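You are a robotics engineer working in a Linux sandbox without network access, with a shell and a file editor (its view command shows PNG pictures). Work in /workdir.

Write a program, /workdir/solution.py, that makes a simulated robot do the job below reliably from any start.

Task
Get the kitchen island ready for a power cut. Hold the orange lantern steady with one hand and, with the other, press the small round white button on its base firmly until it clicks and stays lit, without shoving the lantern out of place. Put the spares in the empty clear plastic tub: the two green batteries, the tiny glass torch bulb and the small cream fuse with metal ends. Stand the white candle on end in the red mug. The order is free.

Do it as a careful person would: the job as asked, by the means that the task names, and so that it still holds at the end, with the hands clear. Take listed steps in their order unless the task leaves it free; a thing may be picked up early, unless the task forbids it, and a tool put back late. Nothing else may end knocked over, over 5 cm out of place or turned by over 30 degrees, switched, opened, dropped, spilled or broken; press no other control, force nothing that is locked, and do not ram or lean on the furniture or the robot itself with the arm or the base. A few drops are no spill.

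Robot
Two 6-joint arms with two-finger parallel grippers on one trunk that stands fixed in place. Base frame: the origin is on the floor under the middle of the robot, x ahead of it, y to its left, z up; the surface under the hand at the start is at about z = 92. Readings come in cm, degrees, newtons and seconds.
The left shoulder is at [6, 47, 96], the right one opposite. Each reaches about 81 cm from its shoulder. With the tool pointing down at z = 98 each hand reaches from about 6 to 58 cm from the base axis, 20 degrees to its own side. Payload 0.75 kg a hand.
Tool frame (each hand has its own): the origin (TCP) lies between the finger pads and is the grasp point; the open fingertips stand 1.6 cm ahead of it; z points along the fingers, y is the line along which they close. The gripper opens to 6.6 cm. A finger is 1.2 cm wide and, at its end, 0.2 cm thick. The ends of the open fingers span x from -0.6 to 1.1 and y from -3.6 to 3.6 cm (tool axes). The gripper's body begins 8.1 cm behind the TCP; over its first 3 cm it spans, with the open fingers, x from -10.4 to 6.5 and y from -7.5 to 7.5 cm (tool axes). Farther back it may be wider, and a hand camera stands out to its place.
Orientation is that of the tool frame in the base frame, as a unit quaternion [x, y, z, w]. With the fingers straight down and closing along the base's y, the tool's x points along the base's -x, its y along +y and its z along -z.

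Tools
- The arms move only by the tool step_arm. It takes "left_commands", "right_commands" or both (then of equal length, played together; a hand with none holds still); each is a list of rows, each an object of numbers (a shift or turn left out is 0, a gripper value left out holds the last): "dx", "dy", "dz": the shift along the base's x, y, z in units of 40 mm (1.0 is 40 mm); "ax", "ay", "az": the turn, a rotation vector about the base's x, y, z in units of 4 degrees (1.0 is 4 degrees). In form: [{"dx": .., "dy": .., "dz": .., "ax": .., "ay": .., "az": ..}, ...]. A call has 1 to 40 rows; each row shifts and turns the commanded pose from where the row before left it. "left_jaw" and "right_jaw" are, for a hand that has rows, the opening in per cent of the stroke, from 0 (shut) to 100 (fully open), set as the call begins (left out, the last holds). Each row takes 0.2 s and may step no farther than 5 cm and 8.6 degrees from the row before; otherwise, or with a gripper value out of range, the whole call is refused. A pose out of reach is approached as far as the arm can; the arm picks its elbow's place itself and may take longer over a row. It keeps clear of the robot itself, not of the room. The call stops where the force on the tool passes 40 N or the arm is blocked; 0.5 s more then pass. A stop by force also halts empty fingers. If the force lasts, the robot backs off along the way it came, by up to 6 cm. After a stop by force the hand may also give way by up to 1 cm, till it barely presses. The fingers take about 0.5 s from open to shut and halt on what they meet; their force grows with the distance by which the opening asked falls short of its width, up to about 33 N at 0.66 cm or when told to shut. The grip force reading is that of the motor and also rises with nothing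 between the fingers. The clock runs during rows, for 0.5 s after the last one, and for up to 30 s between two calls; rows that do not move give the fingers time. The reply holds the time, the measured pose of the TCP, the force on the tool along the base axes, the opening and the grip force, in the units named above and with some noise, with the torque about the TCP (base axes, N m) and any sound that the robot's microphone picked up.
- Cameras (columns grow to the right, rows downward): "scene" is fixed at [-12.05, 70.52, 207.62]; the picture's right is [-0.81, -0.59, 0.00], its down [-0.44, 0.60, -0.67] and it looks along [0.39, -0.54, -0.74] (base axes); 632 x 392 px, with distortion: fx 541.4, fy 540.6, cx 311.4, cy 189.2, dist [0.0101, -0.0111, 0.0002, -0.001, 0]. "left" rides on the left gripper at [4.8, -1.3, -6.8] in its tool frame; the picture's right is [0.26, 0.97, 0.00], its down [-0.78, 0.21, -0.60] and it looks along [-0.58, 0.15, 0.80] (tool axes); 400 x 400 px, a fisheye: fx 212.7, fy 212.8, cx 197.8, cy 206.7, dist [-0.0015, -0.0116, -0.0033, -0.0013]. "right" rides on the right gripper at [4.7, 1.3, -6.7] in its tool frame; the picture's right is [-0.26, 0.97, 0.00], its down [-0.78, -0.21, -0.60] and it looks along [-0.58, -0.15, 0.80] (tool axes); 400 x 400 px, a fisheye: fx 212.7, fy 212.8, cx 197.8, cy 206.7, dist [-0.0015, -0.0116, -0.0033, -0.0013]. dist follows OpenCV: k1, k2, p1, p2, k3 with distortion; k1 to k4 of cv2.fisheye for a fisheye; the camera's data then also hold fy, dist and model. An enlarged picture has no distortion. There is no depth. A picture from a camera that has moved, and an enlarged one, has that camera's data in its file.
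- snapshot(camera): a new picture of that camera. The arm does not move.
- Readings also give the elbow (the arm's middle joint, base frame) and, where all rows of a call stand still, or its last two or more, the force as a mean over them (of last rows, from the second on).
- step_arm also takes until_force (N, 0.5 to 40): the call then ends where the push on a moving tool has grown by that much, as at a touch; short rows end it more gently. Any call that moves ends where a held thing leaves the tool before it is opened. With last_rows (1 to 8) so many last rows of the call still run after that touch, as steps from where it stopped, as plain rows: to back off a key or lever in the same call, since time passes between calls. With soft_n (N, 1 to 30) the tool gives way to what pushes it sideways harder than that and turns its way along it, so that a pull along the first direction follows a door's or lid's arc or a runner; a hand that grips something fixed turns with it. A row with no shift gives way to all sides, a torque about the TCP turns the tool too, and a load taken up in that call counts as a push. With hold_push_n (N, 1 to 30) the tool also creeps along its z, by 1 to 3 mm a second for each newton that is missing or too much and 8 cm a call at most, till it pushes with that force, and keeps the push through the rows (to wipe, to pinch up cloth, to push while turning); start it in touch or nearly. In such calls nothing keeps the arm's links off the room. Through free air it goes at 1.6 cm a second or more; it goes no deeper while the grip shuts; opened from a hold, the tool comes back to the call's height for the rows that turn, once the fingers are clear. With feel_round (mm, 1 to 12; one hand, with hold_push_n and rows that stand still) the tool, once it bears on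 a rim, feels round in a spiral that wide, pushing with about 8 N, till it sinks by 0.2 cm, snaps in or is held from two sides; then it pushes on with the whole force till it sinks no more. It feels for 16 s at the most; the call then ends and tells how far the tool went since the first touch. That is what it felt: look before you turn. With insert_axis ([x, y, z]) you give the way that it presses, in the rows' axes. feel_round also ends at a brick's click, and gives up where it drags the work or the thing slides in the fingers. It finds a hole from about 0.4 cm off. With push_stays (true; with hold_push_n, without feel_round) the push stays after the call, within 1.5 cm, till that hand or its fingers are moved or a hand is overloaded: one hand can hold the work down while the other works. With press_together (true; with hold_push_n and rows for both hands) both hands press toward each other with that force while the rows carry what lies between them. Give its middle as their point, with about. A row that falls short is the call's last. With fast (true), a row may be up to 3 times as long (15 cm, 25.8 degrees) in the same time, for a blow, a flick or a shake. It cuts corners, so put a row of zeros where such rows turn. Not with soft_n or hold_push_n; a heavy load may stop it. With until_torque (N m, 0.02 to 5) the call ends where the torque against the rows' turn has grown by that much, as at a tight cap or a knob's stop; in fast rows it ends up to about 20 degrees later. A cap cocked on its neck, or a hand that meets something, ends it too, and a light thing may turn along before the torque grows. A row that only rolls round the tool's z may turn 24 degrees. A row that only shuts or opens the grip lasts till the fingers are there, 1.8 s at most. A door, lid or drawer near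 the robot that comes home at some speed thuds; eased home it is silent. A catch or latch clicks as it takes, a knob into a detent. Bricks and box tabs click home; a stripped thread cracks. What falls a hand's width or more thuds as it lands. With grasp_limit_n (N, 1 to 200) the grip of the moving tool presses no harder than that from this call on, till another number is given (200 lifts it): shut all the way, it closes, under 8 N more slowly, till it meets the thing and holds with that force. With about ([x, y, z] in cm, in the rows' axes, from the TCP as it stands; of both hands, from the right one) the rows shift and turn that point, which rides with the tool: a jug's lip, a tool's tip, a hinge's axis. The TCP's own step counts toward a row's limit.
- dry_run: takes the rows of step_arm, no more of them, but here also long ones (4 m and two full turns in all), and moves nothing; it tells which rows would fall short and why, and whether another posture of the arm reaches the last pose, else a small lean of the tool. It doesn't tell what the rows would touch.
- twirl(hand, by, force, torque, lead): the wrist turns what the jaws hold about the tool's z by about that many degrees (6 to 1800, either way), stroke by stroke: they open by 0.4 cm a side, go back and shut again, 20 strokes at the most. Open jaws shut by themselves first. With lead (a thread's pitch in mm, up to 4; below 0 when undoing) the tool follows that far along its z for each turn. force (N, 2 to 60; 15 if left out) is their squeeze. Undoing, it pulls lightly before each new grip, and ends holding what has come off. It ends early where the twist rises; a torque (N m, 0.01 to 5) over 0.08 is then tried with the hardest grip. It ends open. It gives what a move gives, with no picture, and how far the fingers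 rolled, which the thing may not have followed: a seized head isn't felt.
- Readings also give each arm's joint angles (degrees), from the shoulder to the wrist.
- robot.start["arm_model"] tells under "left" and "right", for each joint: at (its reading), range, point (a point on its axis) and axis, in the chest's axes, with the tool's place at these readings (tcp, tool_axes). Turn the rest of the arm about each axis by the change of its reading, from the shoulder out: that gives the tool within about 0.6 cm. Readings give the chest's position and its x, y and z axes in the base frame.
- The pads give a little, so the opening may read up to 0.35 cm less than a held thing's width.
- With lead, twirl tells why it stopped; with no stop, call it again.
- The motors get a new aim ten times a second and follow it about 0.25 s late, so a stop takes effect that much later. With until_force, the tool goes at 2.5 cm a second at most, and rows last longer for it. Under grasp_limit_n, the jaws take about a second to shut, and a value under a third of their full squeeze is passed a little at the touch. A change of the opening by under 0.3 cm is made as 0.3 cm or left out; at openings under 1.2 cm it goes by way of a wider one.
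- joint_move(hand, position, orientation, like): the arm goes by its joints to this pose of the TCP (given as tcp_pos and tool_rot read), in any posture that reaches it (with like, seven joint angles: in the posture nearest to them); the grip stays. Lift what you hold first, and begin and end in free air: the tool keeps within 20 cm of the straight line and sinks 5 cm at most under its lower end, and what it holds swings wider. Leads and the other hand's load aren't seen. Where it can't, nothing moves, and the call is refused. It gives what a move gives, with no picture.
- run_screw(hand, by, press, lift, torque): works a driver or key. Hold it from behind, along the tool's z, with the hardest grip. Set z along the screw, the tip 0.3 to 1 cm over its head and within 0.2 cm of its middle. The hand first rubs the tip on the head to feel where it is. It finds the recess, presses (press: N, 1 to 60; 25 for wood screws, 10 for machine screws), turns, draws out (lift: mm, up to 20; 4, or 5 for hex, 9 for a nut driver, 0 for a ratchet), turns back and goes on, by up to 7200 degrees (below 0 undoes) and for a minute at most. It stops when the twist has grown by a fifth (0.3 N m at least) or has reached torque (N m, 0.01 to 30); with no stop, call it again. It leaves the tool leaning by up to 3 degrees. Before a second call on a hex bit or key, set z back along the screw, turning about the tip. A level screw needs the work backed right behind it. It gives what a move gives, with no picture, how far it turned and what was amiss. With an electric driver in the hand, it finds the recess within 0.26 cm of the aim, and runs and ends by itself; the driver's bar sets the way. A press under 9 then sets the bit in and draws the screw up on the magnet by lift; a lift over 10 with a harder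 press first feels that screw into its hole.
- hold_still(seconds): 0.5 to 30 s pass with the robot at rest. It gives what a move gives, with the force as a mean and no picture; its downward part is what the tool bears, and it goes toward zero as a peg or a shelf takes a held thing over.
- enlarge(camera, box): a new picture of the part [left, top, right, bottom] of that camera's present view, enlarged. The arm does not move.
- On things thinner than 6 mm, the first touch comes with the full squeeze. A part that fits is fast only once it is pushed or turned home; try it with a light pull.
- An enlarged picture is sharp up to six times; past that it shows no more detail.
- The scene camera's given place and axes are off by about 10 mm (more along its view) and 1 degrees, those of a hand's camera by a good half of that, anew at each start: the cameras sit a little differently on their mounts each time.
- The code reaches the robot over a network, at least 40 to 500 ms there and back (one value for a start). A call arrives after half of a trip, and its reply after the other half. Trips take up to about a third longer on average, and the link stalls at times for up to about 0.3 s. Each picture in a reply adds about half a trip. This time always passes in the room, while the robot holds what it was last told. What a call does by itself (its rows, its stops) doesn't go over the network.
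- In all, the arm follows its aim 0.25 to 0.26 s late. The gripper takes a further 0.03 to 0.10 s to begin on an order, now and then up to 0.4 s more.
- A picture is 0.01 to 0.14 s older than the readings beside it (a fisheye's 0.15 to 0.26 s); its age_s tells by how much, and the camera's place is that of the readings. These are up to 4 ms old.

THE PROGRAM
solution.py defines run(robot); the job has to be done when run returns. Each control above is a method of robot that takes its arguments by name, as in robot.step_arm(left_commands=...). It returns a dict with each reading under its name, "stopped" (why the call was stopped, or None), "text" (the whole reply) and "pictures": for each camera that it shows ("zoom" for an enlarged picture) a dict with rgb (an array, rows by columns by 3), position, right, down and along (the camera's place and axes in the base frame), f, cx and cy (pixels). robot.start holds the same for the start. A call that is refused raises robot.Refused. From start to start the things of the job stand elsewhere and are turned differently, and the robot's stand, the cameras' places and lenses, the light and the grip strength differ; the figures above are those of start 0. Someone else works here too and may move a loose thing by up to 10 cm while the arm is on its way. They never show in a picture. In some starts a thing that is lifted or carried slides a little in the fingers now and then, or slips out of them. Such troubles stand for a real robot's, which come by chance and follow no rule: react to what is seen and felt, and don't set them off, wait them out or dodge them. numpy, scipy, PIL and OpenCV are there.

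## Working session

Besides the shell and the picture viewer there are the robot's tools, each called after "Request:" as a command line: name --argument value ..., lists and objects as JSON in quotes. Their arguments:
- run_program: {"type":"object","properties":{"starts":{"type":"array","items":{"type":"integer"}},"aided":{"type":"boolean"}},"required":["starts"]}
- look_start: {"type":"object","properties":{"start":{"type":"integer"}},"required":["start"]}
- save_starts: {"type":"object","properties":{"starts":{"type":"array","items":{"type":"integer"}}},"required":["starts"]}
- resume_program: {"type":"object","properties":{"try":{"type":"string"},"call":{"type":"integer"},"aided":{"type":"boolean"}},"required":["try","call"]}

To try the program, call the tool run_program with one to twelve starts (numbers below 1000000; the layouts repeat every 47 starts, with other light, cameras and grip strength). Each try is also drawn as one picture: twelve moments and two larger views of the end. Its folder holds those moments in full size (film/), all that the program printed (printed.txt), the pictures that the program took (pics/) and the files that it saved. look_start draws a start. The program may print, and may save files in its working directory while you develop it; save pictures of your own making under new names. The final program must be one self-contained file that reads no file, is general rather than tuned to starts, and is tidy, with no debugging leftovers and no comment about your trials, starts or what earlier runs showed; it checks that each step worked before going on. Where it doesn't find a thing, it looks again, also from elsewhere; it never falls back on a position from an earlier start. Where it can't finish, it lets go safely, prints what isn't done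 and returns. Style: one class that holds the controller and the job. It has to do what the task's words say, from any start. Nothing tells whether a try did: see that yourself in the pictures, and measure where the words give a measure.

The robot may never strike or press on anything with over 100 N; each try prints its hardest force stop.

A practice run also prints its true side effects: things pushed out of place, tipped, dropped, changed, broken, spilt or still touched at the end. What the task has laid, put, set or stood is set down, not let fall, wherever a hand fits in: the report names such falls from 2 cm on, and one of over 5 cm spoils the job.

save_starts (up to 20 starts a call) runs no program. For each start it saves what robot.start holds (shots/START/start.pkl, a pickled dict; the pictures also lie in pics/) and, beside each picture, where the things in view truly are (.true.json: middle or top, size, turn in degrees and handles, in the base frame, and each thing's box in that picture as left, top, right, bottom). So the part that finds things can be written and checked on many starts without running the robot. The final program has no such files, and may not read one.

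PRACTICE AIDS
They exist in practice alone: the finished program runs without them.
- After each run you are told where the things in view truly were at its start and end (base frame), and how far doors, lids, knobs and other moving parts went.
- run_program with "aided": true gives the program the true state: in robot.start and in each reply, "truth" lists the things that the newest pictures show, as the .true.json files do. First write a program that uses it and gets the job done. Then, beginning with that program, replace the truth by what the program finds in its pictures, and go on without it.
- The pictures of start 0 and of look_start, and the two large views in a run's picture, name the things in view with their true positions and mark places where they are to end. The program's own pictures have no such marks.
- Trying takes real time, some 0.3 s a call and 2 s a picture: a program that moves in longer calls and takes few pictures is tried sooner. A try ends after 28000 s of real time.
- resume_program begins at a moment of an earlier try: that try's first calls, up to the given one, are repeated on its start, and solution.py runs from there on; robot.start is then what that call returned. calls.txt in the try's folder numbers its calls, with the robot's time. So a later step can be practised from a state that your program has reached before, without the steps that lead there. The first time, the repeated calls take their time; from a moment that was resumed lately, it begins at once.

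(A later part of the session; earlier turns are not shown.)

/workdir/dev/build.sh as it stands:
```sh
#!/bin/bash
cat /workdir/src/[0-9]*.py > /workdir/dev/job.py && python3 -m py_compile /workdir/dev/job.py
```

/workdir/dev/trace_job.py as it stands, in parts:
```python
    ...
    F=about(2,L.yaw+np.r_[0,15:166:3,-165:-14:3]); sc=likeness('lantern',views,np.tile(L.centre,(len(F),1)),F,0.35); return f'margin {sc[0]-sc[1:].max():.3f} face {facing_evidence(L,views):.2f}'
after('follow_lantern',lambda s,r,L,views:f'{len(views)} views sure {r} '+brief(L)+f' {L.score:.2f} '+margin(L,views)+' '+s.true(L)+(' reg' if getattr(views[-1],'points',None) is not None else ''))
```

Request:
run_program --starts '[344,151,105,29]' --aided true

```text
start 344: the program ran to its end; ended at 116 s after 60 calls; force stops 0; side effects: none; picture: runs/053_start344/film.png
truly, at the start (base frame, cm): wind-up lantern middle [52.7, -5.7, 105.4], turned -114.0 degrees; torch battery middle [67.7, 26.6, 95.0], turned 74.0 degrees; food tub middle [64.8, 16.3, 95.5], turned -100.0 degrees; torch battery middle [59.2, 41.0, 95.0], turned -150.0 degrees; torch bulb middle [53.9, 8.5, 92.6], turned -176.0 degrees; cartridge fuse middle [49.2, 31.3, 92.7], turned 22.0 degrees; household candle middle [51.7, -23.7, 93.0], turned -178.0 degrees; red mug middle [64.2, -35.3, 96.5], turned -133.0 degrees; lantern crank middle [49.1, -13.9, 95.5], turned to 0.0 degrees (shut 0.0, open 360.0)
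truly, at the end (base frame, cm): wind-up lantern middle [52.7, -5.7, 105.4], turned -114.0 degrees; lantern switch middle [46.9, -3.2, 96.5], slid to -0.0 (shut 0.0, open 0.4); torch battery middle [67.7, 26.6, 95.0], turned 74.0 degrees; food tub middle [64.8, 16.3, 95.5], turned -100.0 degrees; torch battery middle [59.2, 41.0, 95.0], turned -150.0 degrees; torch bulb middle [53.9, 8.5, 92.6], turned -176.0 degrees; cartridge fuse middle [49.2, 31.3, 92.7], turned 22.0 degrees; household candle middle [51.7, -23.7, 93.0], turned -178.0 degrees; red mug middle [64.2, -35.3, 96.5], turned -133.0 degrees
truly, parts that move: lantern crank turns from 0 (shut) to 360 (open) degrees: 0 at the start, 0 to 0 on the way, 0 at the end; lantern switch slides from 0 (shut) to 4 (open) mm: -0 at the start, -0 to -0 on the way, -0 at the end; island bowl cupboard right drawer slides from 0 (shut) to 300 (open) mm: 0 at the start, 0 to 0 on the way, 0 at the end; island gadget cupboard right drawer slides from 0 (shut) to 300 (open) mm: 0 at the start, 0 to 0 on the way, 0 at the end; island gadget cupboard left drawer slides from 0 (shut) to 300 (open) mm: 0 at the start, 0 to 0 on the way, 0 at the end

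start 151: the program ran to its end; ended at 135 s after 62 calls; force stops 0; side effects: none; picture: runs/053_start151/film.png
truly, at the start (base frame, cm): wind-up lantern middle [50.5, -12.4, 105.4], turned -44.0 degrees; torch battery middle [37.8, 12.8, 95.0], turned -16.0 degrees; food tub middle [54.1, 6.0, 95.5], turned -24.0 degrees; torch battery middle [58.7, 25.6, 95.0], turned 49.0 degrees; torch bulb middle [40.1, 0.0, 92.6], turned -32.0 degrees; cartridge fuse middle [36.1, 6.2, 92.7], turned 3.0 degrees; household candle middle [39.0, -17.7, 93.0], turned -4.0 degrees; red mug middle [50.7, -40.6, 96.5], turned -53.0 degrees; sugar cane stick middle [64.2, 43.0, 93.4], turned -176.0 degrees; sugar cane stick middle [67.8, 43.0, 93.4], turned -4.0 degrees; lantern crank middle [56.9, -18.6, 95.5], turned to 0.0 degrees (shut 0.0, open 360.0); juice glass middle [67.0, -33.0, 96.8], turned 90.0 degrees
truly, at the end (base frame, cm): wind-up lantern middle [50.5, -12.4, 105.4], turned -44.0 degrees; lantern switch middle [46.1, -17.0, 96.5], slid to -0.0 (shut 0.0, open 0.4); torch battery middle [37.8, 12.8, 95.0], turned -16.0 degrees; food tub middle [54.1, 6.0, 95.5], turned -24.0 degrees; torch battery middle [58.7, 25.6, 95.0], turned 49.0 degrees; torch bulb middle [40.1, 0.0, 92.6], turned -32.0 degrees; cartridge fuse middle [36.1, 6.2, 92.7], turned 3.0 degrees; household candle middle [39.0, -17.7, 93.0], turned -4.0 degrees; red mug middle [50.7, -40.6, 96.5], turned -53.0 degrees
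truly, parts that move: lantern crank turns from 0 (shut) to 360 (open) degrees: 0 at the start, 0 to 0 on the way, 0 at the end; lantern switch slides from 0 (shut) to 4 (open) mm: -0 at the start, -0 to -0 on the way, -0 at the end; island bowl cupboard left drawer slides from 0 (shut) to 300 (open) mm: 0 at the start, 0 to 0 on the way, 0 at the end; cane mill crank turns from 0 (shut) to 360 (open) degrees: -0 at the start, -0 to -0 on the way, -0 at the end; island bowl cupboard right drawer slides from 0 (shut) to 300 (open) mm: 0 at the start, 0 to 0 on the way, 0 at the end; island gadget cupboard left drawer slides from 0 (shut) to 300 (open) mm: 0 at the start, 0 to 0 on the way, 0 at the end

start 105: the program ran to its end; ended at 128 s after 62 calls; force stops 0; side effects: none; picture: runs/053_start105/film.png
truly, at the start (base frame, cm): wind-up lantern middle [55.1, -4.6, 105.4], turned -174.0 degrees; lantern switch middle [54.4, 1.7, 96.5], slid to -0.0 (shut 0.0, open 0.4); torch battery middle [39.6, 40.2, 95.0], turned 127.0 degrees; food tub middle [57.6, 27.0, 95.5], turned -3.0 degrees; torch battery middle [48.9, 49.4, 95.0], turned -168.0 degrees; torch bulb middle [47.4, 8.7, 92.6], turned -69.0 degrees; cartridge fuse middle [46.5, 27.9, 92.7], turned 27.0 degrees; household candle middle [40.2, -9.3, 93.0], turned -12.0 degrees; red mug middle [54.4, -29.3, 96.5], turned 108.0 degrees; lantern crank middle [46.3, -5.6, 95.5], turned to 0.0 degrees (shut 0.0, open 360.0); island gadget cupboard right drawer middle [51.8, -46.6, 76.8], slid to 0.0 (shut 0.0, open 30.0)
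truly, at the end (base frame, cm): wind-up lantern middle [55.1, -4.6, 105.4], turned -174.0 degrees; lantern switch middle [54.4, 1.7, 96.5], slid to -0.0 (shut 0.0, open 0.4); torch battery middle [39.6, 40.2, 95.0], turned 127.0 degrees; food tub middle [57.6, 27.0, 95.5], turned -3.0 degrees; torch battery middle [48.9, 49.4, 95.0], turned -168.0 degrees; torch bulb middle [47.4, 8.7, 92.6], turned -69.0 degrees; cartridge fuse middle [46.5, 27.9, 92.7], turned 27.0 degrees; household candle middle [40.2, -9.3, 93.0], turned -12.0 degrees; red mug middle [54.4, -29.3, 96.5], turned 108.0 degrees
truly, parts that move: lantern switch slides from 0 (shut) to 4 (open) mm: -0 at the start, -0 to -0 on the way, -0 at the end; lantern crank turns from 0 (shut) to 360 (open) degrees: 0 at the start, 0 to 0 on the way, 0 at the end; island gadget cupboard right drawer slides from 0 (shut) to 300 (open) mm: 0 at the start, 0 to 0 on the way, 0 at the end; island gadget cupboard left drawer slides from 0 (shut) to 300 (open) mm: 0 at the start, 0 to 0 on the way, 0 at the end

start 29: the program ran to its end; ended at 98 s after 48 calls; force stops 0; side effects: none; picture: runs/053_start29/film.png
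truly, at the start (base frame, cm): wind-up lantern middle [62.1, -1.6, 105.4], turned -35.0 degrees; lantern switch middle [58.4, -6.8, 96.5], slid to -0.0 (shut 0.0, open 0.4); torch battery middle [60.5, 31.7, 95.0], turned -155.0 degrees; food tub middle [65.0, 19.8, 95.5], turned -89.0 degrees; torch battery middle [54.2, 30.9, 95.0], turned -57.0 degrees; torch bulb middle [46.4, 17.7, 92.6], turned -55.0 degrees; cartridge fuse middle [47.4, 10.0, 92.7], turned 64.0 degrees; household candle middle [52.2, -24.9, 93.0], turned 20.0 degrees; red mug middle [58.8, -43.6, 96.5], turned -72.0 degrees
truly, at the end (base frame, cm): wind-up lantern middle [62.1, -1.6, 105.4], turned -35.0 degrees; lantern switch middle [58.4, -6.8, 96.5], slid to -0.0 (shut 0.0, open 0.4); torch battery middle [60.5, 31.7, 95.0], turned -155.0 degrees; food tub middle [65.0, 19.8, 95.5], turned -89.0 degrees; torch battery middle [54.2, 30.9, 95.0], turned -57.0 degrees; torch bulb middle [46.4, 17.7, 92.6], turned -55.0 degrees; cartridge fuse middle [47.4, 10.0, 92.7], turned 64.0 degrees; household candle middle [52.2, -24.9, 93.0], turned 20.0 degrees; red mug middle [58.8, -43.6, 96.5], turned -72.0 degrees
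truly, parts that move: lantern switch slides from 0 (shut) to 4 (open) mm: -0 at the start, -0 to -0 on the way, -0 at the end; island bowl cupboard right drawer slides from 0 (shut) to 300 (open) mm: 0 at the start, 0 to 0 on the way, 0 at the end; lantern crank turns from 0 (shut) to 360 (open) degrees: 0 at the start, 0 to 0 on the way, 0 at the end; island gadget cupboard left drawer slides from 0 (shut) to 300 (open) mm: 0 at the start, 0 to 0 on the way, 0 at the end
```

```bash
cd /workdir; cp dev/final_v1.py solution.py; for d in runs/053_*; do echo "== $d"; grep -h -E "follow_lantern|SETBACK|SPOILT" $d/log.txt | sed 's/  */ /g; s/follow_lantern //; s/ z13.4 t0//; s/lantern(.*0\.0,\(-*[0-9]*\)) 0/yaw \1 0/' | cut -c1-130 | tr '\n' '|' | sed 's/SPOILT/\nSPOILT/g'; echo; done
```

```text
== runs/053_start105
 29 46s 1 views sure False yaw -173 0.57 margin -0.002 face 0.43 err(0.2,0.0,1)| 31 64s 2 views sure True yaw -174 0.64 margin 0.120 face 0.91 err(0.2,0.1,0) reg|
SPOILT 53| 35 70s 1 views sure False yaw -121 0.57 margin -0.033 face 0.37 err(0.2,0.0,53)| 37 75s 2 views sure True yaw -174 0.60 margin 0.116 face 0.88 err(0.2,0.0,0) reg|
SPOILT -18| 41 82s 1 views sure False yaw 168 0.57 margin -0.026 face 0.40 err(0.2,0.1,-18)| 43 87s 2 views sure True yaw -174 0.65 margin 0.126 face 0.79 err(0.2,0.0,-0) reg|
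SPOILT 90| 47 94s 1 views sure False yaw -84 0.57 margin -0.075 face 0.24 err(0.2,0.1,90)| 49 99s 2 views sure True yaw -174 0.65 margin 0.119 face 0.85 err(0.2,0.0,0) reg|
SPOILT 180| 53 106s 1 views sure False yaw 6 0.57 margin -0.006 face -0.42 err(0.2,0.1,-180)| 55 110s 2 views sure True yaw -174 0.59 margin 0.114 face 0.86 err(0.2,0.1,-0) reg|
SPOILT -120| 59 117s 1 views sure False yaw 66 0.56 margin -0.063 face -0.32 err(0.2,0.1,-120)| 61 122s 2 views sure True yaw -174 0.60 margin 0.103 face 0.84 err(0.2,0.0,0) reg|
== runs/053_start151
 29 56s 1 views sure False yaw -45 0.54 margin 0.016 face 0.34 err(-0.6,-0.2,-1)| 31 74s 2 views sure True yaw -44 0.66 margin 0.135 face 0.80 err(-0.5,-0.6,-0)|
SPOILT 53| 35 81s 1 views sure False yaw 9 0.55 margin -0.055 face 0.41 err(-0.6,-0.2,53)| 37 86s 2 views sure True yaw -45 0.67 margin 0.131 face 0.77 err(-0.5,-0.5,-1) reg|
SPOILT -18| 41 93s 1 views sure False yaw -62 0.55 margin -0.079 face 0.34 err(-0.6,-0.2,-18)| 43 97s 2 views sure True yaw -46 0.60 margin 0.115 face 0.71 err(-0.6,-0.5,-2)|
SPOILT 90| 47 104s 1 views sure False yaw 46 0.54 margin -0.040 face 0.23 err(-0.6,-0.2,90)| 49 108s 2 views sure True yaw -45 0.64 margin 0.141 face 0.78 err(-0.4,-0.6,-1) reg|
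SPOILT 180| 53 115s 1 views sure False yaw 136 0.56 margin 0.020 face -0.34 err(-0.6,-0.1,180)| 55 119s 2 views sure True yaw -45 0.65 margin 0.123 face 0.78 err(-0.5,-0.5,-1) reg|
SPOILT -120| 59 126s 1 views sure False yaw -164 0.54 margin -0.070 face -0.28 err(-0.6,-0.3,-120)| 61 130s 2 views sure True yaw -46 0.61 margin 0.098 face 0.77 err(-0.5,-0.5,-2)|
== runs/053_start29
 27 52s 1 views sure True yaw -37 0.55 margin 0.045 face 0.33 err(0.4,-0.5,-2)|
SPOILT 53| 30 68s 1 views sure False yaw 16 0.59 margin -0.122 face 0.41 err(0.4,-0.4,51)| 32 72s 2 views sure True yaw -37 0.67 margin 0.151 face 0.75 err(0.2,-0.4,-2)|
SPOILT -18| 36 79s 1 views sure True yaw -36 0.61 margin 0.049 face 0.34 err(0.3,-0.3,-1)|
SPOILT 90| 39 82s 1 views sure True yaw -36 0.61 margin 0.043 face 0.34 err(0.3,-0.3,-1)|
SPOILT 180| 42 85s 1 views sure True yaw -36 0.60 margin 0.043 face 0.33 err(0.4,-0.4,-1)|
SPOILT -120| 45 87s 1 views sure False yaw -157 0.58 margin -0.128 face -0.26 err(0.4,-0.4,-122)| 47 92s 2 views sure True yaw -36 0.60 margin 0.137 face 0.80 err(0.5,-0.7,-1) reg|
== runs/053_start344
 27 44s 1 views sure False yaw -115 0.53 margin -0.008 face 0.35 err(-0.3,0.0,-1)| 29 59s 2 views sure True yaw -114 0.58 margin 0.112 face 0.79 err(-0.3,-0.1,0) reg|
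SPOILT 53| 33 65s 1 views sure False yaw -61 0.53 margin -0.043 face 0.53 err(-0.3,-0.0,53)| 35 70s 2 views sure True yaw -114 0.59 margin 0.123 face 0.73 err(-0.3,-0.2,0) reg|
SPOILT -18| 39 76s 1 views sure False yaw -132 0.52 margin 0.004 face 0.37 err(-0.3,-0.0,-18)| 41 80s 2 views sure True yaw -113 0.59 margin 0.101 face 0.76 err(-0.2,0.0,1)|
SPOILT 90| 45 86s 1 views sure False yaw -24 0.52 margin -0.040 face 0.24 err(-0.3,-0.1,90)| 47 90s 2 views sure True yaw -113 0.58 margin 0.078 face 0.73 err(-0.2,0.1,1) reg|
SPOILT 180| 51 96s 1 views sure False yaw 66 0.52 margin -0.007 face -0.35 err(-0.3,-0.0,-180)| 53 100s 2 views sure True yaw -114 0.57 margin 0.124 face 0.74 err(-0.3,-0.2,0) reg|
SPOILT -120| 57 106s 1 views sure False yaw 126 0.51 margin -0.029 face -0.47 err(-0.3,-0.0,-120)| 59 111s 2 views sure True yaw -114 0.58 margin 0.127 face 0.71 err(-0.3,-0.2,0) reg|
```

```bash
cd /workdir && bash dev/build.sh && cp dev/job.py solution.py && md5sum solution.py dev/job.py dev/final_v1.py && wc -l solution.py && python3 -m pyflakes solution.py 2>&1 | head; python3 - <<'E'
import ast,re
s=open('/workdir/solution.py').read()
t=ast.parse(s)
defs=[n.name for n in ast.walk(t) if isinstance(n,(ast.FunctionDef,ast.ClassDef))]
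for d in defs:
    if len(re.findall(r'\b'+d+r'\b',s))<2: print('unused',d)
for n in t.body:
    if isinstance(n,ast.Assign):
        for x in ast.walk(n):
            if isinstance(x,ast.Name) and isinstance(x.ctx,ast.Store) and len(re.findall(r'\b'+x.id+r'\b',s))<2: print('unused const',x.id)
print([n.name for n in t.body if isinstance(n,ast.ClassDef)])
E
```

```text
ef47672c5b4385eacf5a28f91116af3b  solution.py
ef47672c5b4385eacf5a28f91116af3b  dev/job.py
10e6f986a9f7e6a7ec217181994a6116  dev/final_v1.py
2203 solution.py
python3.13: No module named pyflakes
unused __init__
['Setback', 'PowerCutJob']
```

Request:
run_program --starts '[20022,20023,20024,20025,20026,20027,20028,20029,20030,20031,20032,20033]'

```text
start 20022: the program ran to its end; ended at 538 s after 310 calls; force stops 0; side effects: none; picture: runs/054_start20022/film.png
truly, at the start (base frame, cm): wind-up lantern middle [50.4, -5.7, 105.4], turned 166.0 degrees; lantern switch middle [52.0, 0.5, 96.5], slid to -0.0 (shut 0.0, open 0.4); torch battery middle [40.3, 36.5, 95.0], turned -170.0 degrees; food tub middle [48.6, 16.7, 95.5], turned -78.0 degrees; torch battery middle [50.4, 39.7, 95.0], turned 106.0 degrees; torch bulb middle [44.0, 27.0, 92.6], turned -65.0 degrees; cartridge fuse middle [33.8, 26.2, 92.7], turned 15.0 degrees; household candle middle [34.2, -14.4, 93.0], turned -152.0 degrees; red mug middle [41.3, -32.7, 96.5], turned -53.0 degrees; lantern crank middle [41.8, -3.5, 95.5], turned to 0.0 degrees (shut 0.0, open 360.0); island gadget cupboard right drawer middle [46.8, -51.7, 76.8], slid to 0.0 (shut 0.0, open 30.0); coconut piece middle [63.7, 19.3, 93.1], turned 96.0 degrees; juice glass middle [63.0, 5.0, 96.8], turned 90.0 degrees; fried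 plantain piece middle [67.6, -38.4, 93.9], turned 90.0 degrees; coconut piece middle [63.7, 24.7, 93.1], turned 105.0 degrees
truly, at the end (base frame, cm): wind-up lantern middle [50.5, -5.7, 105.4], turned 163.0 degrees; lantern switch middle [52.4, 0.3, 96.5], slid to -0.0 (shut 0.0, open 0.4); torch battery middle [51.8, 17.4, 95.4], turned 98.0 degrees; food tub middle [48.7, 16.7, 95.5], turned -78.0 degrees; torch battery middle [47.5, 16.6, 95.4], turned 77.0 degrees; torch bulb middle [52.7, 14.3, 93.0], turned -94.0 degrees; cartridge fuse middle [47.3, 12.7, 93.1], turned 80.0 degrees; household candle middle [39.8, -31.5, 100.6], turned -141.0 degrees; red mug middle [41.3, -32.7, 96.5], turned -53.0 degrees
truly, parts that move: lantern switch slides from 0 (shut) to 4 (open) mm: -0 at the start, -0 to 4 on the way, -0 at the end; lantern crank turns from 0 (shut) to 360 (open) degrees: 0 at the start, -0.1 to 0 on the way, -0.1 at the end; island gadget cupboard right drawer slides from 0 (shut) to 300 (open) mm: 0 at the start, 0 to 0 on the way, 0 at the end; island gadget cupboard left drawer slides from 0 (shut) to 300 (open) mm: 0 at the start, 0 to 0 on the way, 0 at the end; island bowl cupboard right drawer slides from 0 (shut) to 300 (open) mm: 0 at the start, 0 to 0 on the way, 0 at the end; citrus press lever turns from 0 (shut) to 80 (open) degrees: -0 at the start, -0 to -0 on the way, -0 at the end
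Setback: the candle does not come to rest at the right height.
The job is done.

start 20023: the program ran to its end; ended at 499 s after 287 calls; force stops 0; side effects: none; picture: runs/054_start20023/film.png
truly, at the start (base frame, cm): wind-up lantern middle [55.0, -3.0, 105.4], turned -120.0 degrees; torch battery middle [46.6, 47.3, 95.0], turned -43.0 degrees; food tub middle [54.3, 19.5, 95.5], turned 102.0 degrees; torch battery middle [54.9, 49.6, 95.0], turned 149.0 degrees; cartridge fuse middle [42.0, 35.3, 92.7], turned 51.0 degrees; household candle middle [42.4, -0.4, 93.0], turned -170.0 degrees; red mug middle [54.1, -24.4, 96.5], turned -20.0 degrees; island gadget cupboard right drawer middle [51.8, -46.6, 76.8], slid to 0.0 (shut 0.0, open 30.0)
truly, at the end (base frame, cm): wind-up lantern middle [55.2, -3.1, 105.4], turned -117.0 degrees; lantern switch middle [49.6, -0.1, 96.5], slid to -0.0 (shut 0.0, open 0.4); torch battery middle [56.0, 19.3, 95.4], turned -149.0 degrees; food tub middle [54.7, 19.7, 95.5], turned 104.0 degrees; torch battery middle [52.2, 19.8, 95.4], turned 143.0 degrees; cartridge fuse middle [54.2, 16.1, 93.1], turned 97.0 degrees; household candle middle [52.9, -23.9, 100.6], turned -111.0 degrees; red mug middle [54.1, -24.4, 96.5], turned -20.0 degrees
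truly, parts that move: island gadget cupboard right drawer slides from 0 (shut) to 300 (open) mm: 0 at the start, 0 to 0 on the way, 0 at the end; lantern switch slides from 0 (shut) to 4 (open) mm: -0 at the start, -0 to 4 on the way, -0 at the end; island bowl cupboard right drawer slides from 0 (shut) to 300 (open) mm: 0 at the start, 0 to 0 on the way, 0 at the end; lantern crank turns from 0 (shut) to 360 (open) degrees: 0 at the start, 0 to 0 on the way, 0 at the end; island gadget cupboard left drawer slides from 0 (shut) to 300 (open) mm: 0 at the start, 0 to 0 on the way, 0 at the end; island bowl cupboard left drawer slides from 0 (shut) to 300 (open) mm: 0 at the start, 0 to 0 on the way, 0 at the end
Setback: the left arm was stopped: stopped in row 5 (left hand): the held thing left the tool; the commanded pose is now the measured one.
Setback: the grip on the bulb failed.
Setback: the battery does not show where it was.
The job is done.

start 20024: the program ran to its end; ended at 771 s after 362 calls; force stops 0; side effects: none; picture: runs/054_start20024/film.png
truly, at the start (base frame, cm): wind-up lantern middle [48.9, -12.1, 105.4], turned 57.0 degrees; lantern switch middle [54.2, -15.5, 96.5], slid to -0.0 (shut 0.0, open 0.4); torch battery middle [37.4, 9.3, 95.0], turned 55.0 degrees; food tub middle [51.9, 11.5, 95.5], turned -15.0 degrees; torch battery middle [46.3, 26.6, 95.0], turned 151.0 degrees; torch bulb middle [32.5, 3.8, 92.6], turned 120.0 degrees; cartridge fuse middle [35.8, 25.5, 92.7], turned 93.0 degrees; household candle middle [36.0, -22.0, 93.0], turned 180.0 degrees; red mug middle [43.0, -38.3, 96.5], turned -28.0 degrees; sugar cane stick middle [59.2, 48.0, 93.4], turned -176.0 degrees; sugar cane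 stick middle [62.8, 48.0, 93.4], turned -4.0 degrees; juice glass middle [62.0, 30.0, 96.8], turned 90.0 degrees; sugar cane stick middle [66.8, 48.0, 93.4], turned -4.0 degrees
truly, at the end (base frame, cm): wind-up lantern middle [48.6, -12.6, 105.4], turned 57.0 degrees; lantern switch middle [53.9, -16.1, 96.5], slid to -0.0 (shut 0.0, open 0.4); torch battery middle [54.7, 12.9, 95.4], turned 16.0 degrees; food tub middle [52.0, 11.5, 95.5], turned -15.0 degrees; torch battery middle [50.8, 12.3, 95.4], turned -163.0 degrees; torch bulb middle [54.2, 9.6, 93.0], turned 66.0 degrees; cartridge fuse middle [52.7, 8.5, 93.1], turned 63.0 degrees; household candle middle [41.4, -37.6, 100.6], turned -140.0 degrees; red mug middle [43.0, -38.3, 96.5], turned -28.0 degrees
truly, parts that move: lantern switch slides from 0 (shut) to 4 (open) mm: -0 at the start, -0 to 4 on the way, -0 at the end; cane mill crank turns from 0 (shut) to 360 (open) degrees: -0 at the start, -0 to -0 on the way, -0 at the end; lantern crank turns from 0 (shut) to 360 (open) degrees: 0 at the start, -0.1 to 0 on the way, -0.1 at the end; island gadget cupboard right drawer slides from 0 (shut) to 300 (open) mm: 0 at the start, 0 to 0 on the way, 0 at the end; island gadget cupboard left drawer slides from 0 (shut) to 300 (open) mm: 0 at the start, 0 to 0 on the way, 0 at the end; island bowl cupboard right drawer slides from 0 (shut) to 300 (open) mm: 0 at the start, 0 to 0 on the way, 0 at the end; citrus press lever turns from 0 (shut) to 80 (open) degrees: -0 at the start, -0 to -0 on the way, -0 at the end
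Setback: the battery does not show where it was.
Setback: the candle does not show where it was.
Setback: the candle has slipped out of the right hand.
The job is done.

start 20025: the program ran to its end; ended at 516 s after 284 calls; force stops 0; side effects: none; picture: runs/054_start20025/film.png
truly, at the start (base frame, cm): wind-up lantern middle [55.7, -4.0, 105.4], turned 176.0 degrees; lantern switch middle [56.2, 2.3, 96.5], slid to -0.0 (shut 0.0, open 0.4); torch battery middle [45.4, 40.9, 95.0], turned -134.0 degrees; food tub middle [54.9, 15.6, 95.5], turned -31.0 degrees; torch battery middle [50.8, 31.3, 95.0], turned 123.0 degrees; torch bulb middle [40.9, 15.1, 92.6], turned 180.0 degrees; cartridge fuse middle [36.3, 19.5, 92.7], turned -25.0 degrees; household candle middle [43.5, -20.3, 93.0], turned 71.0 degrees; red mug middle [49.7, -31.7, 96.5], turned 167.0 degrees; lantern crank middle [46.8, -3.3, 95.5], turned to 0.0 degrees (shut 0.0, open 360.0)
truly, at the end (base frame, cm): wind-up lantern middle [55.4, -4.0, 105.4], turned 178.0 degrees; lantern switch middle [55.7, 2.3, 96.5], slid to -0.0 (shut 0.0, open 0.4); torch battery middle [57.6, 14.1, 95.4], turned 148.0 degrees; food tub middle [54.7, 15.0, 95.5], turned -31.0 degrees; torch battery middle [53.1, 15.6, 95.4], turned 46.0 degrees; cartridge fuse middle [52.1, 12.0, 93.1], turned -133.0 degrees; household candle middle [51.7, -32.4, 100.6], turned -10.0 degrees; red mug middle [49.7, -31.7, 96.5], turned 167.0 degrees
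truly, parts that move: lantern switch slides from 0 (shut) to 4 (open) mm: -0 at the start, -0 to 4 on the way, -0 at the end; lantern crank turns from 0 (shut) to 360 (open) degrees: 0 at the start, 0 to 0.1 on the way, 0.1 at the end; island gadget cupboard right drawer slides from 0 (shut) to 300 (open) mm: 0 at the start, 0 to 0 on the way, 0 at the end; island gadget cupboard left drawer slides from 0 (shut) to 300 (open) mm: 0 at the start, 0 to 0 on the way, 0 at the end; island bowl cupboard right drawer slides from 0 (shut) to 300 (open) mm: 0 at the start, 0 to 0 on the way, 0 at the end; citrus press lever turns from 0 (shut) to 80 (open) degrees: -0 at the start, -0 to -0 on the way, -0 at the end
Setback: the battery does not show where it was.
The job is done.

start 20026: the program ran to its end; ended at 554 s after 263 calls; force stops 0; side effects: none; picture: runs/054_start20026/film.png
truly, at the start (base frame, cm): wind-up lantern middle [48.1, -21.1, 105.4], turned 67.0 degrees; lantern switch middle [53.9, -23.6, 96.5], slid to -0.0 (shut 0.0, open 0.4); torch battery middle [36.6, 23.7, 95.0], turned -20.0 degrees; food tub middle [52.3, 9.0, 95.5], turned 0.0 degrees; torch battery middle [44.9, 37.2, 95.0], turned -37.0 degrees; torch bulb middle [33.9, -2.1, 92.6], turned -145.0 degrees; cartridge fuse middle [32.9, 11.6, 92.7], turned -102.0 degrees; household candle middle [33.6, -20.3, 93.0], turned 157.0 degrees; red mug middle [43.8, -39.0, 96.5], turned 107.0 degrees; lantern crank middle [51.6, -12.9, 95.5], turned to 0.0 degrees (shut 0.0, open 360.0); sugar cane stick middle [59.2, 48.0, 93.4], turned -176.0 degrees; sugar cane stick middle [62.8, 48.0, 93.4], turned -4.0 degrees; juice glass middle [62.0, 30.0, 96.8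], turned 90.0 degrees; juice glass middle [63.0, -5.0, 96.8], turned 90.0 degrees
truly, at the end (base frame, cm): wind-up lantern middle [48.1, -21.4, 105.4], turned 76.0 degrees; lantern switch middle [54.3, -22.9, 96.5], slid to -0.0 (shut 0.0, open 0.4); torch battery middle [54.8, 10.8, 95.4], turned 58.0 degrees; food tub middle [51.7, 9.1, 95.5], turned 0.0 degrees; torch battery middle [50.9, 6.4, 95.4], turned -71.0 degrees; torch bulb middle [54.0, 5.5, 93.0], turned -121.0 degrees; cartridge fuse middle [52.3, 9.0, 93.1], turned 70.0 degrees; household candle middle [44.3, -40.6, 100.6], turned -131.0 degrees; red mug middle [43.8, -39.0, 96.5], turned 107.0 degrees; sugar cane stick middle [59.2, 48.0, 93.4], turned -176.0 degrees
truly, parts that move: lantern switch slides from 0 (shut) to 4 (open) mm: -0 at the start, -0 to 4 on the way, -0 at the end; lantern crank turns from 0 (shut) to 360 (open) degrees: 0 at the start, 0 to 0 on the way, 0 at the end; island bowl cupboard left drawer slides from 0 (shut) to 300 (open) mm: 0 at the start, 0 to 0 on the way, 0 at the end; island bowl cupboard right drawer slides from 0 (shut) to 300 (open) mm: 0 at the start, 0 to 0 on the way, 0 at the end; island gadget cupboard left drawer slides from 0 (shut) to 300 (open) mm: 0 at the start, 0 to 0 on the way, 0 at the end
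The job is done.

start 20027: the program ran to its end; ended at 444 s after 232 calls; force stops 0; side effects: none; picture: runs/054_start20027/film.png
truly, at the start (base frame, cm): wind-up lantern middle [50.2, 7.1, 105.4], turned -100.0 degrees; lantern switch middle [43.9, 8.2, 96.5], slid to -0.0 (shut 0.0, open 0.4); torch battery middle [39.3, 42.9, 95.0], turned 106.0 degrees; food tub middle [54.6, 30.9, 95.5], turned 1.0 degrees; torch battery middle [45.3, 43.3, 95.0], turned 118.0 degrees; torch bulb middle [57.2, 17.9, 92.6], turned -115.0 degrees; cartridge fuse middle [38.2, 34.9, 92.7], turned -45.0 degrees; household candle middle [38.7, -11.3, 93.0], turned -155.0 degrees; red mug middle [44.6, -29.8, 96.5], turned -123.0 degrees; lantern crank middle [48.7, -1.7, 95.5], turned to 0.0 degrees (shut 0.0, open 360.0); island gadget cupboard right drawer middle [51.8, -46.6, 76.8], slid to 0.0 (shut 0.0, open 30.0)
truly, at the end (base frame, cm): wind-up lantern middle [50.4, 7.1, 105.4], turned -98.0 degrees; lantern switch middle [44.2, 8.0, 96.5], slid to -0.0 (shut 0.0, open 0.4); torch battery middle [55.4, 27.6, 95.4], turned 76.0 degrees; food tub middle [54.8, 30.8, 95.5], turned 1.0 degrees; torch battery middle [52.5, 31.5, 95.4], turned 59.0 degrees; torch bulb middle [57.9, 28.3, 93.0], turned -27.0 degrees; cartridge fuse middle [57.3, 32.6, 93.1], turned 51.0 degrees; household candle middle [45.8, -28.7, 100.6], turned -143.0 degrees; red mug middle [44.6, -29.8, 96.5], turned -123.0 degrees
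truly, parts that move: lantern switch slides from 0 (shut) to 4 (open) mm: -0 at the start, -0 to 4 on the way, -0 at the end; lantern crank turns from 0 (shut) to 360 (open) degrees: 0 at the start, -0.1 to 0 on the way, -0.1 at the end; island gadget cupboard right drawer slides from 0 (shut) to 300 (open) mm: 0 at the start, 0 to 0 on the way, 0 at the end; island gadget cupboard left drawer slides from 0 (shut) to 300 (open) mm: 0 at the start, 0 to 0 on the way, 0 at the end; island bowl cupboard right drawer slides from 0 (shut) to 300 (open) mm: 0 at the start, 0 to 0 on the way, 0 at the end
The job is done.

start 20028: the program ran to its end; ended at 583 s after 252 calls; force stops 0; side effects: none; picture: runs/054_start20028/film.png
truly, at the start (base frame, cm): wind-up lantern middle [64.3, -9.8, 105.4], turned -77.0 degrees; torch battery middle [48.2, 37.2, 95.0], turned -35.0 degrees; food tub middle [66.2, 15.0, 95.5], turned -98.0 degrees; torch battery middle [58.4, 25.6, 95.0], turned 72.0 degrees; torch bulb middle [53.5, 13.8, 92.6], turned -117.0 degrees; cartridge fuse middle [55.4, 20.6, 92.7], turned 92.0 degrees; household candle middle [52.1, -10.1, 93.0], turned -174.0 degrees; red mug middle [61.6, -42.6, 96.5], turned -76.0 degrees
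truly, at the end (base frame, cm): wind-up lantern middle [64.2, -8.8, 105.4], turned -77.0 degrees; lantern switch middle [58.0, -10.2, 96.5], slid to -0.0 (shut 0.0, open 0.4); torch battery middle [63.5, 16.4, 95.4], turned -94.0 degrees; food tub middle [66.2, 15.0, 95.5], turned -98.0 degrees; torch battery middle [67.3, 16.0, 95.4], turned 100.0 degrees; cartridge fuse middle [67.7, 11.5, 93.1], turned 71.0 degrees; household candle middle [61.8, -41.3, 100.6], turned -132.0 degrees; red mug middle [61.6, -42.6, 96.5], turned -76.0 degrees
truly, parts that move: lantern switch slides from 0 (shut) to 4 (open) mm: -0 at the start, -0 to 3.8 on the way, -0 at the end; island bowl cupboard right drawer slides from 0 (shut) to 300 (open) mm: 0 at the start, 0 to 0 on the way, 0 at the end; island gadget cupboard right drawer slides from 0 (shut) to 300 (open) mm: 0 at the start, 0 to 0 on the way, 0 at the end; island gadget cupboard left drawer slides from 0 (shut) to 300 (open) mm: 0 at the start, 0 to 0 on the way, 0 at the end; lantern crank turns from 0 (shut) to 360 (open) degrees: 0 at the start, -0.1 to 0 on the way, -0.1 at the end
Setback: the bulb does not show where it was.
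The job is done.

start 20029: the program ran to its end; ended at 635 s after 365 calls; force stops 0; side effects: none; picture: runs/054_start20029/film.png
truly, at the start (base frame, cm): wind-up lantern middle [61.2, 9.0, 105.4], turned 178.0 degrees; lantern switch middle [61.4, 15.3, 96.5], slid to -0.0 (shut 0.0, open 0.4); torch battery middle [42.7, 43.4, 95.0], turned -31.0 degrees; food tub middle [55.0, 33.9, 95.5], turned -169.0 degrees; torch battery middle [62.0, 55.8, 95.0], turned 142.0 degrees; torch bulb middle [50.9, 23.9, 92.6], turned 26.0 degrees; cartridge fuse middle [52.7, 44.2, 92.7], turned -69.0 degrees; household candle middle [46.1, -9.7, 93.0], turned 22.0 degrees; red mug middle [59.5, -22.9, 96.5], turned 102.0 degrees; lantern crank middle [52.3, 9.3, 95.5], turned to 0.0 degrees (shut 0.0, open 360.0)
truly, at the end (base frame, cm): wind-up lantern middle [61.0, 9.3, 105.4], turned -174.0 degrees; lantern switch middle [60.4, 15.7, 96.5], slid to -0.0 (shut 0.0, open 0.4); torch battery middle [53.6, 34.2, 95.4], turned -135.0 degrees; food tub middle [55.5, 33.7, 95.5], turned -169.0 degrees; torch battery middle [57.1, 31.8, 95.4], turned 118.0 degrees; cartridge fuse middle [56.5, 35.7, 93.1], turned -138.0 degrees; household candle middle [59.7, -24.6, 100.6], turned -2.0 degrees; red mug middle [59.5, -22.9, 96.5], turned 102.0 degrees
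truly, parts that move: lantern switch slides from 0 (shut) to 4 (open) mm: -0 at the start, -0 to 4 on the way, -0 at the end; lantern crank turns from 0 (shut) to 360 (open) degrees: 0 at the start, 0 to 0.1 on the way, 0 at the end; island bowl cupboard right drawer slides from 0 (shut) to 300 (open) mm: 0 at the start, 0 to 0 on the way, 0 at the end; island gadget cupboard left drawer slides from 0 (shut) to 300 (open) mm: 0 at the start, 0 to 0 on the way, 0 at the end; island gadget cupboard right drawer slides from 0 (shut) to 300 (open) mm: 0 at the start, 0 to 0 on the way, 0 at the end
Setback: the battery does not show where it was.
Setback: the left arm cannot move straight there.
Setback: something is in the left hand's way.
Setback: the left arm cannot move straight there.
The job is done.

start 20030: the program ran to its end; ended at 447 s after 257 calls; force stops 0; side effects: none; picture: runs/054_start20030/film.png
truly, at the start (base frame, cm): wind-up lantern middle [54.9, -1.0, 105.4], turned 3.0 degrees; lantern switch middle [55.2, -7.3, 96.5], slid to -0.0 (shut 0.0, open 0.4); torch battery middle [49.9, 42.7, 95.0], turned -66.0 degrees; food tub middle [50.8, 26.7, 95.5], turned 107.0 degrees; torch battery middle [64.7, 34.6, 95.0], turned -62.0 degrees; torch bulb middle [41.1, 14.8, 92.6], turned 75.0 degrees; cartridge fuse middle [51.5, 15.4, 92.7], turned 1.0 degrees; household candle middle [49.5, -25.9, 93.0], turned 16.0 degrees; red mug middle [61.8, -34.1, 96.5], turned 53.0 degrees
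truly, at the end (base frame, cm): wind-up lantern middle [54.8, -0.8, 105.4], turned 1.0 degrees; lantern switch middle [54.9, -7.2, 96.5], slid to -0.0 (shut 0.0, open 0.4); torch battery middle [49.5, 29.0, 95.4], turned -23.0 degrees; food tub middle [50.9, 26.8, 95.5], turned 106.0 degrees; torch battery middle [54.1, 27.7, 95.4], turned -50.0 degrees; household candle middle [61.3, -35.4, 100.6], turned -10.0 degrees; red mug middle [61.8, -34.1, 96.5], turned 53.0 degrees
truly, parts that move: lantern switch slides from 0 (shut) to 4 (open) mm: -0 at the start, -0 to 4 on the way, -0 at the end; lantern crank turns from 0 (shut) to 360 (open) degrees: 0 at the start, 0 to 0.1 on the way, 0.1 at the end; island gadget cupboard right drawer slides from 0 (shut) to 300 (open) mm: 0 at the start, 0 to 0 on the way, 0 at the end; island gadget cupboard left drawer slides from 0 (shut) to 300 (open) mm: 0 at the start, 0 to 0 on the way, 0 at the end; island bowl cupboard right drawer slides from 0 (shut) to 300 (open) mm: 0 at the start, 0 to 0 on the way, 0 at the end; island bowl cupboard left drawer slides from 0 (shut) to 300 (open) mm: 0 at the start, 0 to 0 on the way, 0 at the end; kitchen scale tare button slides from 0 (shut) to 2 (open) mm: -0 at the start, -0 to -0 on the way, -0 at the end
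Setback: the battery does not show where it was.
Setback: the mug does not show where it was.
The job is done.

start 20031: the program ran to its end; ended at 459 s after 241 calls; force stops 0; side effects: none; picture: runs/054_start20031/film.png
truly, at the start (base frame, cm): wind-up lantern middle [57.8, -8.6, 105.4], turned 4.0 degrees; lantern switch middle [58.2, -14.9, 96.5], slid to -0.0 (shut 0.0, open 0.4); torch battery middle [56.4, 30.4, 95.0], turned 172.0 degrees; food tub middle [62.9, 18.5, 95.5], turned -1.0 degrees; torch battery middle [52.5, 42.9, 95.0], turned -72.0 degrees; torch bulb middle [52.1, 25.0, 92.6], turned 25.0 degrees; cartridge fuse middle [42.5, 34.1, 92.7], turned 49.0 degrees; household candle middle [46.7, -6.8, 93.0], turned -177.0 degrees; red mug middle [44.4, -31.7, 96.5], turned -165.0 degrees
truly, at the end (base frame, cm): wind-up lantern middle [57.7, -8.6, 105.4], turned 4.0 degrees; lantern switch middle [58.1, -14.9, 96.5], slid to -0.0 (shut 0.0, open 0.4); torch battery middle [60.7, 20.0, 95.4], turned 139.0 degrees; food tub middle [62.9, 18.6, 95.5], turned -2.0 degrees; torch battery middle [64.5, 20.2, 95.4], turned 23.0 degrees; cartridge fuse middle [65.4, 17.3, 93.1], turned -90.0 degrees; household candle middle [45.5, -30.5, 100.6], turned -33.0 degrees; red mug middle [44.4, -31.7, 96.5], turned -165.0 degrees
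truly, parts that move: lantern switch slides from 0 (shut) to 4 (open) mm: -0 at the start, -0 to 4 on the way, -0 at the end; lantern crank turns from 0 (shut) to 360 (open) degrees: 0 at the start, 0 to 0 on the way, 0 at the end; island gadget cupboard right drawer slides from 0 (shut) to 300 (open) mm: 0 at the start, 0 to 0 on the way, 0 at the end; island gadget cupboard left drawer slides from 0 (shut) to 300 (open) mm: 0 at the start, 0 to 0 on the way, 0 at the end; island bowl cupboard right drawer slides from 0 (shut) to 300 (open) mm: 0 at the start, 0 to 0 on the way, 0 at the end
Setback: the candle does not show where it was.
The job is done.

start 20032: the program ran to its end; ended at 482 s after 232 calls; force stops 0; side effects: none; picture: runs/054_start20032/film.png
truly, at the start (base frame, cm): wind-up lantern middle [50.5, -12.4, 105.4], turned -44.0 degrees; lantern switch middle [46.1, -16.9, 96.5], slid to -0.0 (shut 0.0, open 0.4); torch battery middle [37.8, 12.8, 95.0], turned -16.0 degrees; food tub middle [54.1, 6.0, 95.5], turned -24.0 degrees; torch battery middle [58.7, 25.6, 95.0], turned 49.0 degrees; torch bulb middle [40.1, 0.0, 92.6], turned -32.0 degrees; cartridge fuse middle [36.1, 6.2, 92.7], turned 3.0 degrees; household candle middle [39.0, -17.7, 93.0], turned -4.0 degrees; red mug middle [50.7, -40.6, 96.5], turned -53.0 degrees; lantern crank middle [56.9, -18.6, 95.5], turned to 0.0 degrees (shut 0.0, open 360.0); sugar cane stick middle [64.2, 43.0, 93.4], turned -175.0 degrees
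truly, at the end (base frame, cm): wind-up lantern middle [50.5, -12.3, 105.4], turned -43.0 degrees; lantern switch middle [46.1, -16.9, 96.5], slid to -0.0 (shut 0.0, open 0.4); torch battery middle [51.8, 8.7, 95.4], turned 102.0 degrees; food tub middle [53.5, 6.1, 95.5], turned -24.0 degrees; torch battery middle [56.0, 7.0, 95.4], turned 2.0 degrees; cartridge fuse middle [53.9, 3.5, 93.1], turned 39.0 degrees; household candle middle [49.6, -38.6, 100.6], turned -15.0 degrees; red mug middle [50.7, -40.6, 96.5], turned -53.0 degrees
truly, parts that move: lantern switch slides from 0 (shut) to 4 (open) mm: -0 at the start, -0 to 4 on the way, -0 at the end; lantern crank turns from 0 (shut) to 360 (open) degrees: 0 at the start, 0 to 0 on the way, 0 at the end; island bowl cupboard left drawer slides from 0 (shut) to 300 (open) mm: 0 at the start, 0 to 0 on the way, 0 at the end; cane mill crank turns from 0 (shut) to 360 (open) degrees: -0 at the start, -0 to -0 on the way, -0 at the end; island bowl cupboard right drawer slides from 0 (shut) to 300 (open) mm: 0 at the start, 0 to 0 on the way, 0 at the end; island gadget cupboard left drawer slides from 0 (shut) to 300 (open) mm: 0 at the start, 0 to 0 on the way, 0 at the end
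The job is done.

start 20033: the program ran to its end; ended at 480 s after 244 calls; force stops 0; side effects: none; picture: runs/054_start20033/film.png
truly, at the start (base frame, cm): wind-up lantern middle [55.1, -4.6, 105.4], turned -174.0 degrees; torch battery middle [39.6, 40.2, 95.0], turned 127.0 degrees; food tub middle [57.6, 27.0, 95.5], turned -3.0 degrees; torch battery middle [48.9, 49.4, 95.0], turned -168.0 degrees; torch bulb middle [47.4, 8.7, 92.6], turned -69.0 degrees; cartridge fuse middle [46.5, 27.9, 92.7], turned 27.0 degrees; household candle middle [40.2, -9.3, 93.0], turned -12.0 degrees; red mug middle [54.4, -29.3, 96.5], turned 108.0 degrees; lantern crank middle [46.3, -5.6, 95.5], turned to 0.0 degrees (shut 0.0, open 360.0); island gadget cupboard right drawer middle [51.8, -46.6, 76.8], slid to 0.0 (shut 0.0, open 30.0)
truly, at the end (base frame, cm): wind-up lantern middle [57.2, -3.7, 105.4], turned -166.0 degrees; lantern switch middle [55.7, 2.4, 96.5], slid to -0.0 (shut 0.0, open 0.4); torch battery middle [55.2, 28.3, 95.4], turned 94.0 degrees; food tub middle [57.7, 27.2, 95.5], turned -2.0 degrees; torch battery middle [57.8, 24.5, 95.4], turned -159.0 degrees; cartridge fuse middle [60.7, 26.6, 93.1], turned 20.0 degrees; household candle middle [55.4, -30.9, 100.6], turned -9.0 degrees; red mug middle [54.4, -29.3, 96.5], turned 109.0 degrees
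truly, parts that move: lantern crank turns from 0 (shut) to 360 (open) degrees: 0 at the start, -0.1 to 0.1 on the way, -0.1 at the end; island gadget cupboard right drawer slides from 0 (shut) to 300 (open) mm: 0 at the start, 0 to 0 on the way, 0 at the end; lantern switch slides from 0 (shut) to 4 (open) mm: -0 at the start, -0 to 4 on the way, -0 at the end; island bowl cupboard right drawer slides from 0 (shut) to 300 (open) mm: 0 at the start, 0 to 0 on the way, 0 at the end; island gadget cupboard left drawer slides from 0 (shut) to 300 (open) mm: 0 at the start, 0 to 0 on the way, 0 at the end
Setback: something is in the right hand's way.
The job is done.
```

```bash
cd /workdir && md5sum solution.py && cat dev/tubs.py && ls runs | tail -14 && ls runs/054_start20023 runs/054_start20023/film
```

```text
ef47672c5b4385eacf5a28f91116af3b  solution.py
"""For each run: the last hand picture that looks down into the tub, and the last scene enlargement of it."""
import sys,glob,json,os,numpy as np,cv2
def proj(c,p):
    A=np.array([c['right'],c['down'],c['along']]); x,y,z=A@(p-c['position'])
    if c.get('model')=='fisheye':
        r=np.hypot(x,y); t=np.arctan2(r,z); x,y=x*t/r,y*t/r
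    else: x,y=x/z,y/z
    return np.array([c['cx']+c['f']*x,c['cy']+c['f']*y]),z
tiles=[]
pre=sys.argv[1]
for a in sys.argv[2:]:
    n,x,y=a.split(','); run=f'/workdir/runs/{pre}_start{n}'; p=np.array([float(x),float(y),94.5]); best=None
    for f in sorted(glob.glob(run+'/pics/*_left.json')+glob.glob(run+'/pics/*_right.json')):
        c=json.load(open(f)); c['position']=np.array(c['position']); px,z=proj(c,p); d=c['position']-p
        if z>0 and np.linalg.norm(d)<27 and np.hypot(*d[:2])<0.75*d[2] and np.hypot(*(px-200))<150 and px[1]<190: best=(f,c,px,np.linalg.norm(d))
    f,c,px,d=best; im=cv2.imread(f[:-4]+'png'); h=8.5*c['f']/d; s=210/h
    t=cv2.warpAffine(im,np.array([[s,0,210-s*px[0]],[0,s,210-s*px[1]]]),(420,420),flags=cv2.INTER_CUBIC)
    cv2.putText(t,f'{n} {os.path.basename(f)[:-5]}',(5,20),0,0.65,(0,255,255),2); tiles.append(t)
while len(tiles)%3: tiles.append(tiles[0]*0)
cv2.imwrite('/tmp/a.png',np.vstack([np.hstack(tiles[i:i+3]) for i in range(0,len(tiles),3)]))
053_start29
053_start344
054_start20022
054_start20023
054_start20024
054_start20025
054_start20026
054_start20027
054_start20028
054_start20029
054_start20030
054_start20031
054_start20032
054_start20033
runs/054_start20023:
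calls.txt
film
film.png
pics
printed.txt
solution.py

runs/054_start20023/film:
00_0s.png
01_21s.png
02_73s.png
03_99s.png
04_121s.png
05_163s.png
06_194s.png
07_272s.png
08_319s.png
09_389s.png
10_496s.png
11_499s.png
```

```bash
cd /workdir && python3 dev/tubs.py 054 20023,54.7,19.7 20025,54.7,15.0 20028,66.2,15.0 20029,55.5,33.7 20030,50.9,26.8 20031,62.9,18.6 20032,53.5,6.1 20033,57.7,27.2 20022,48.7,16.7
```

```text
(no output)
```

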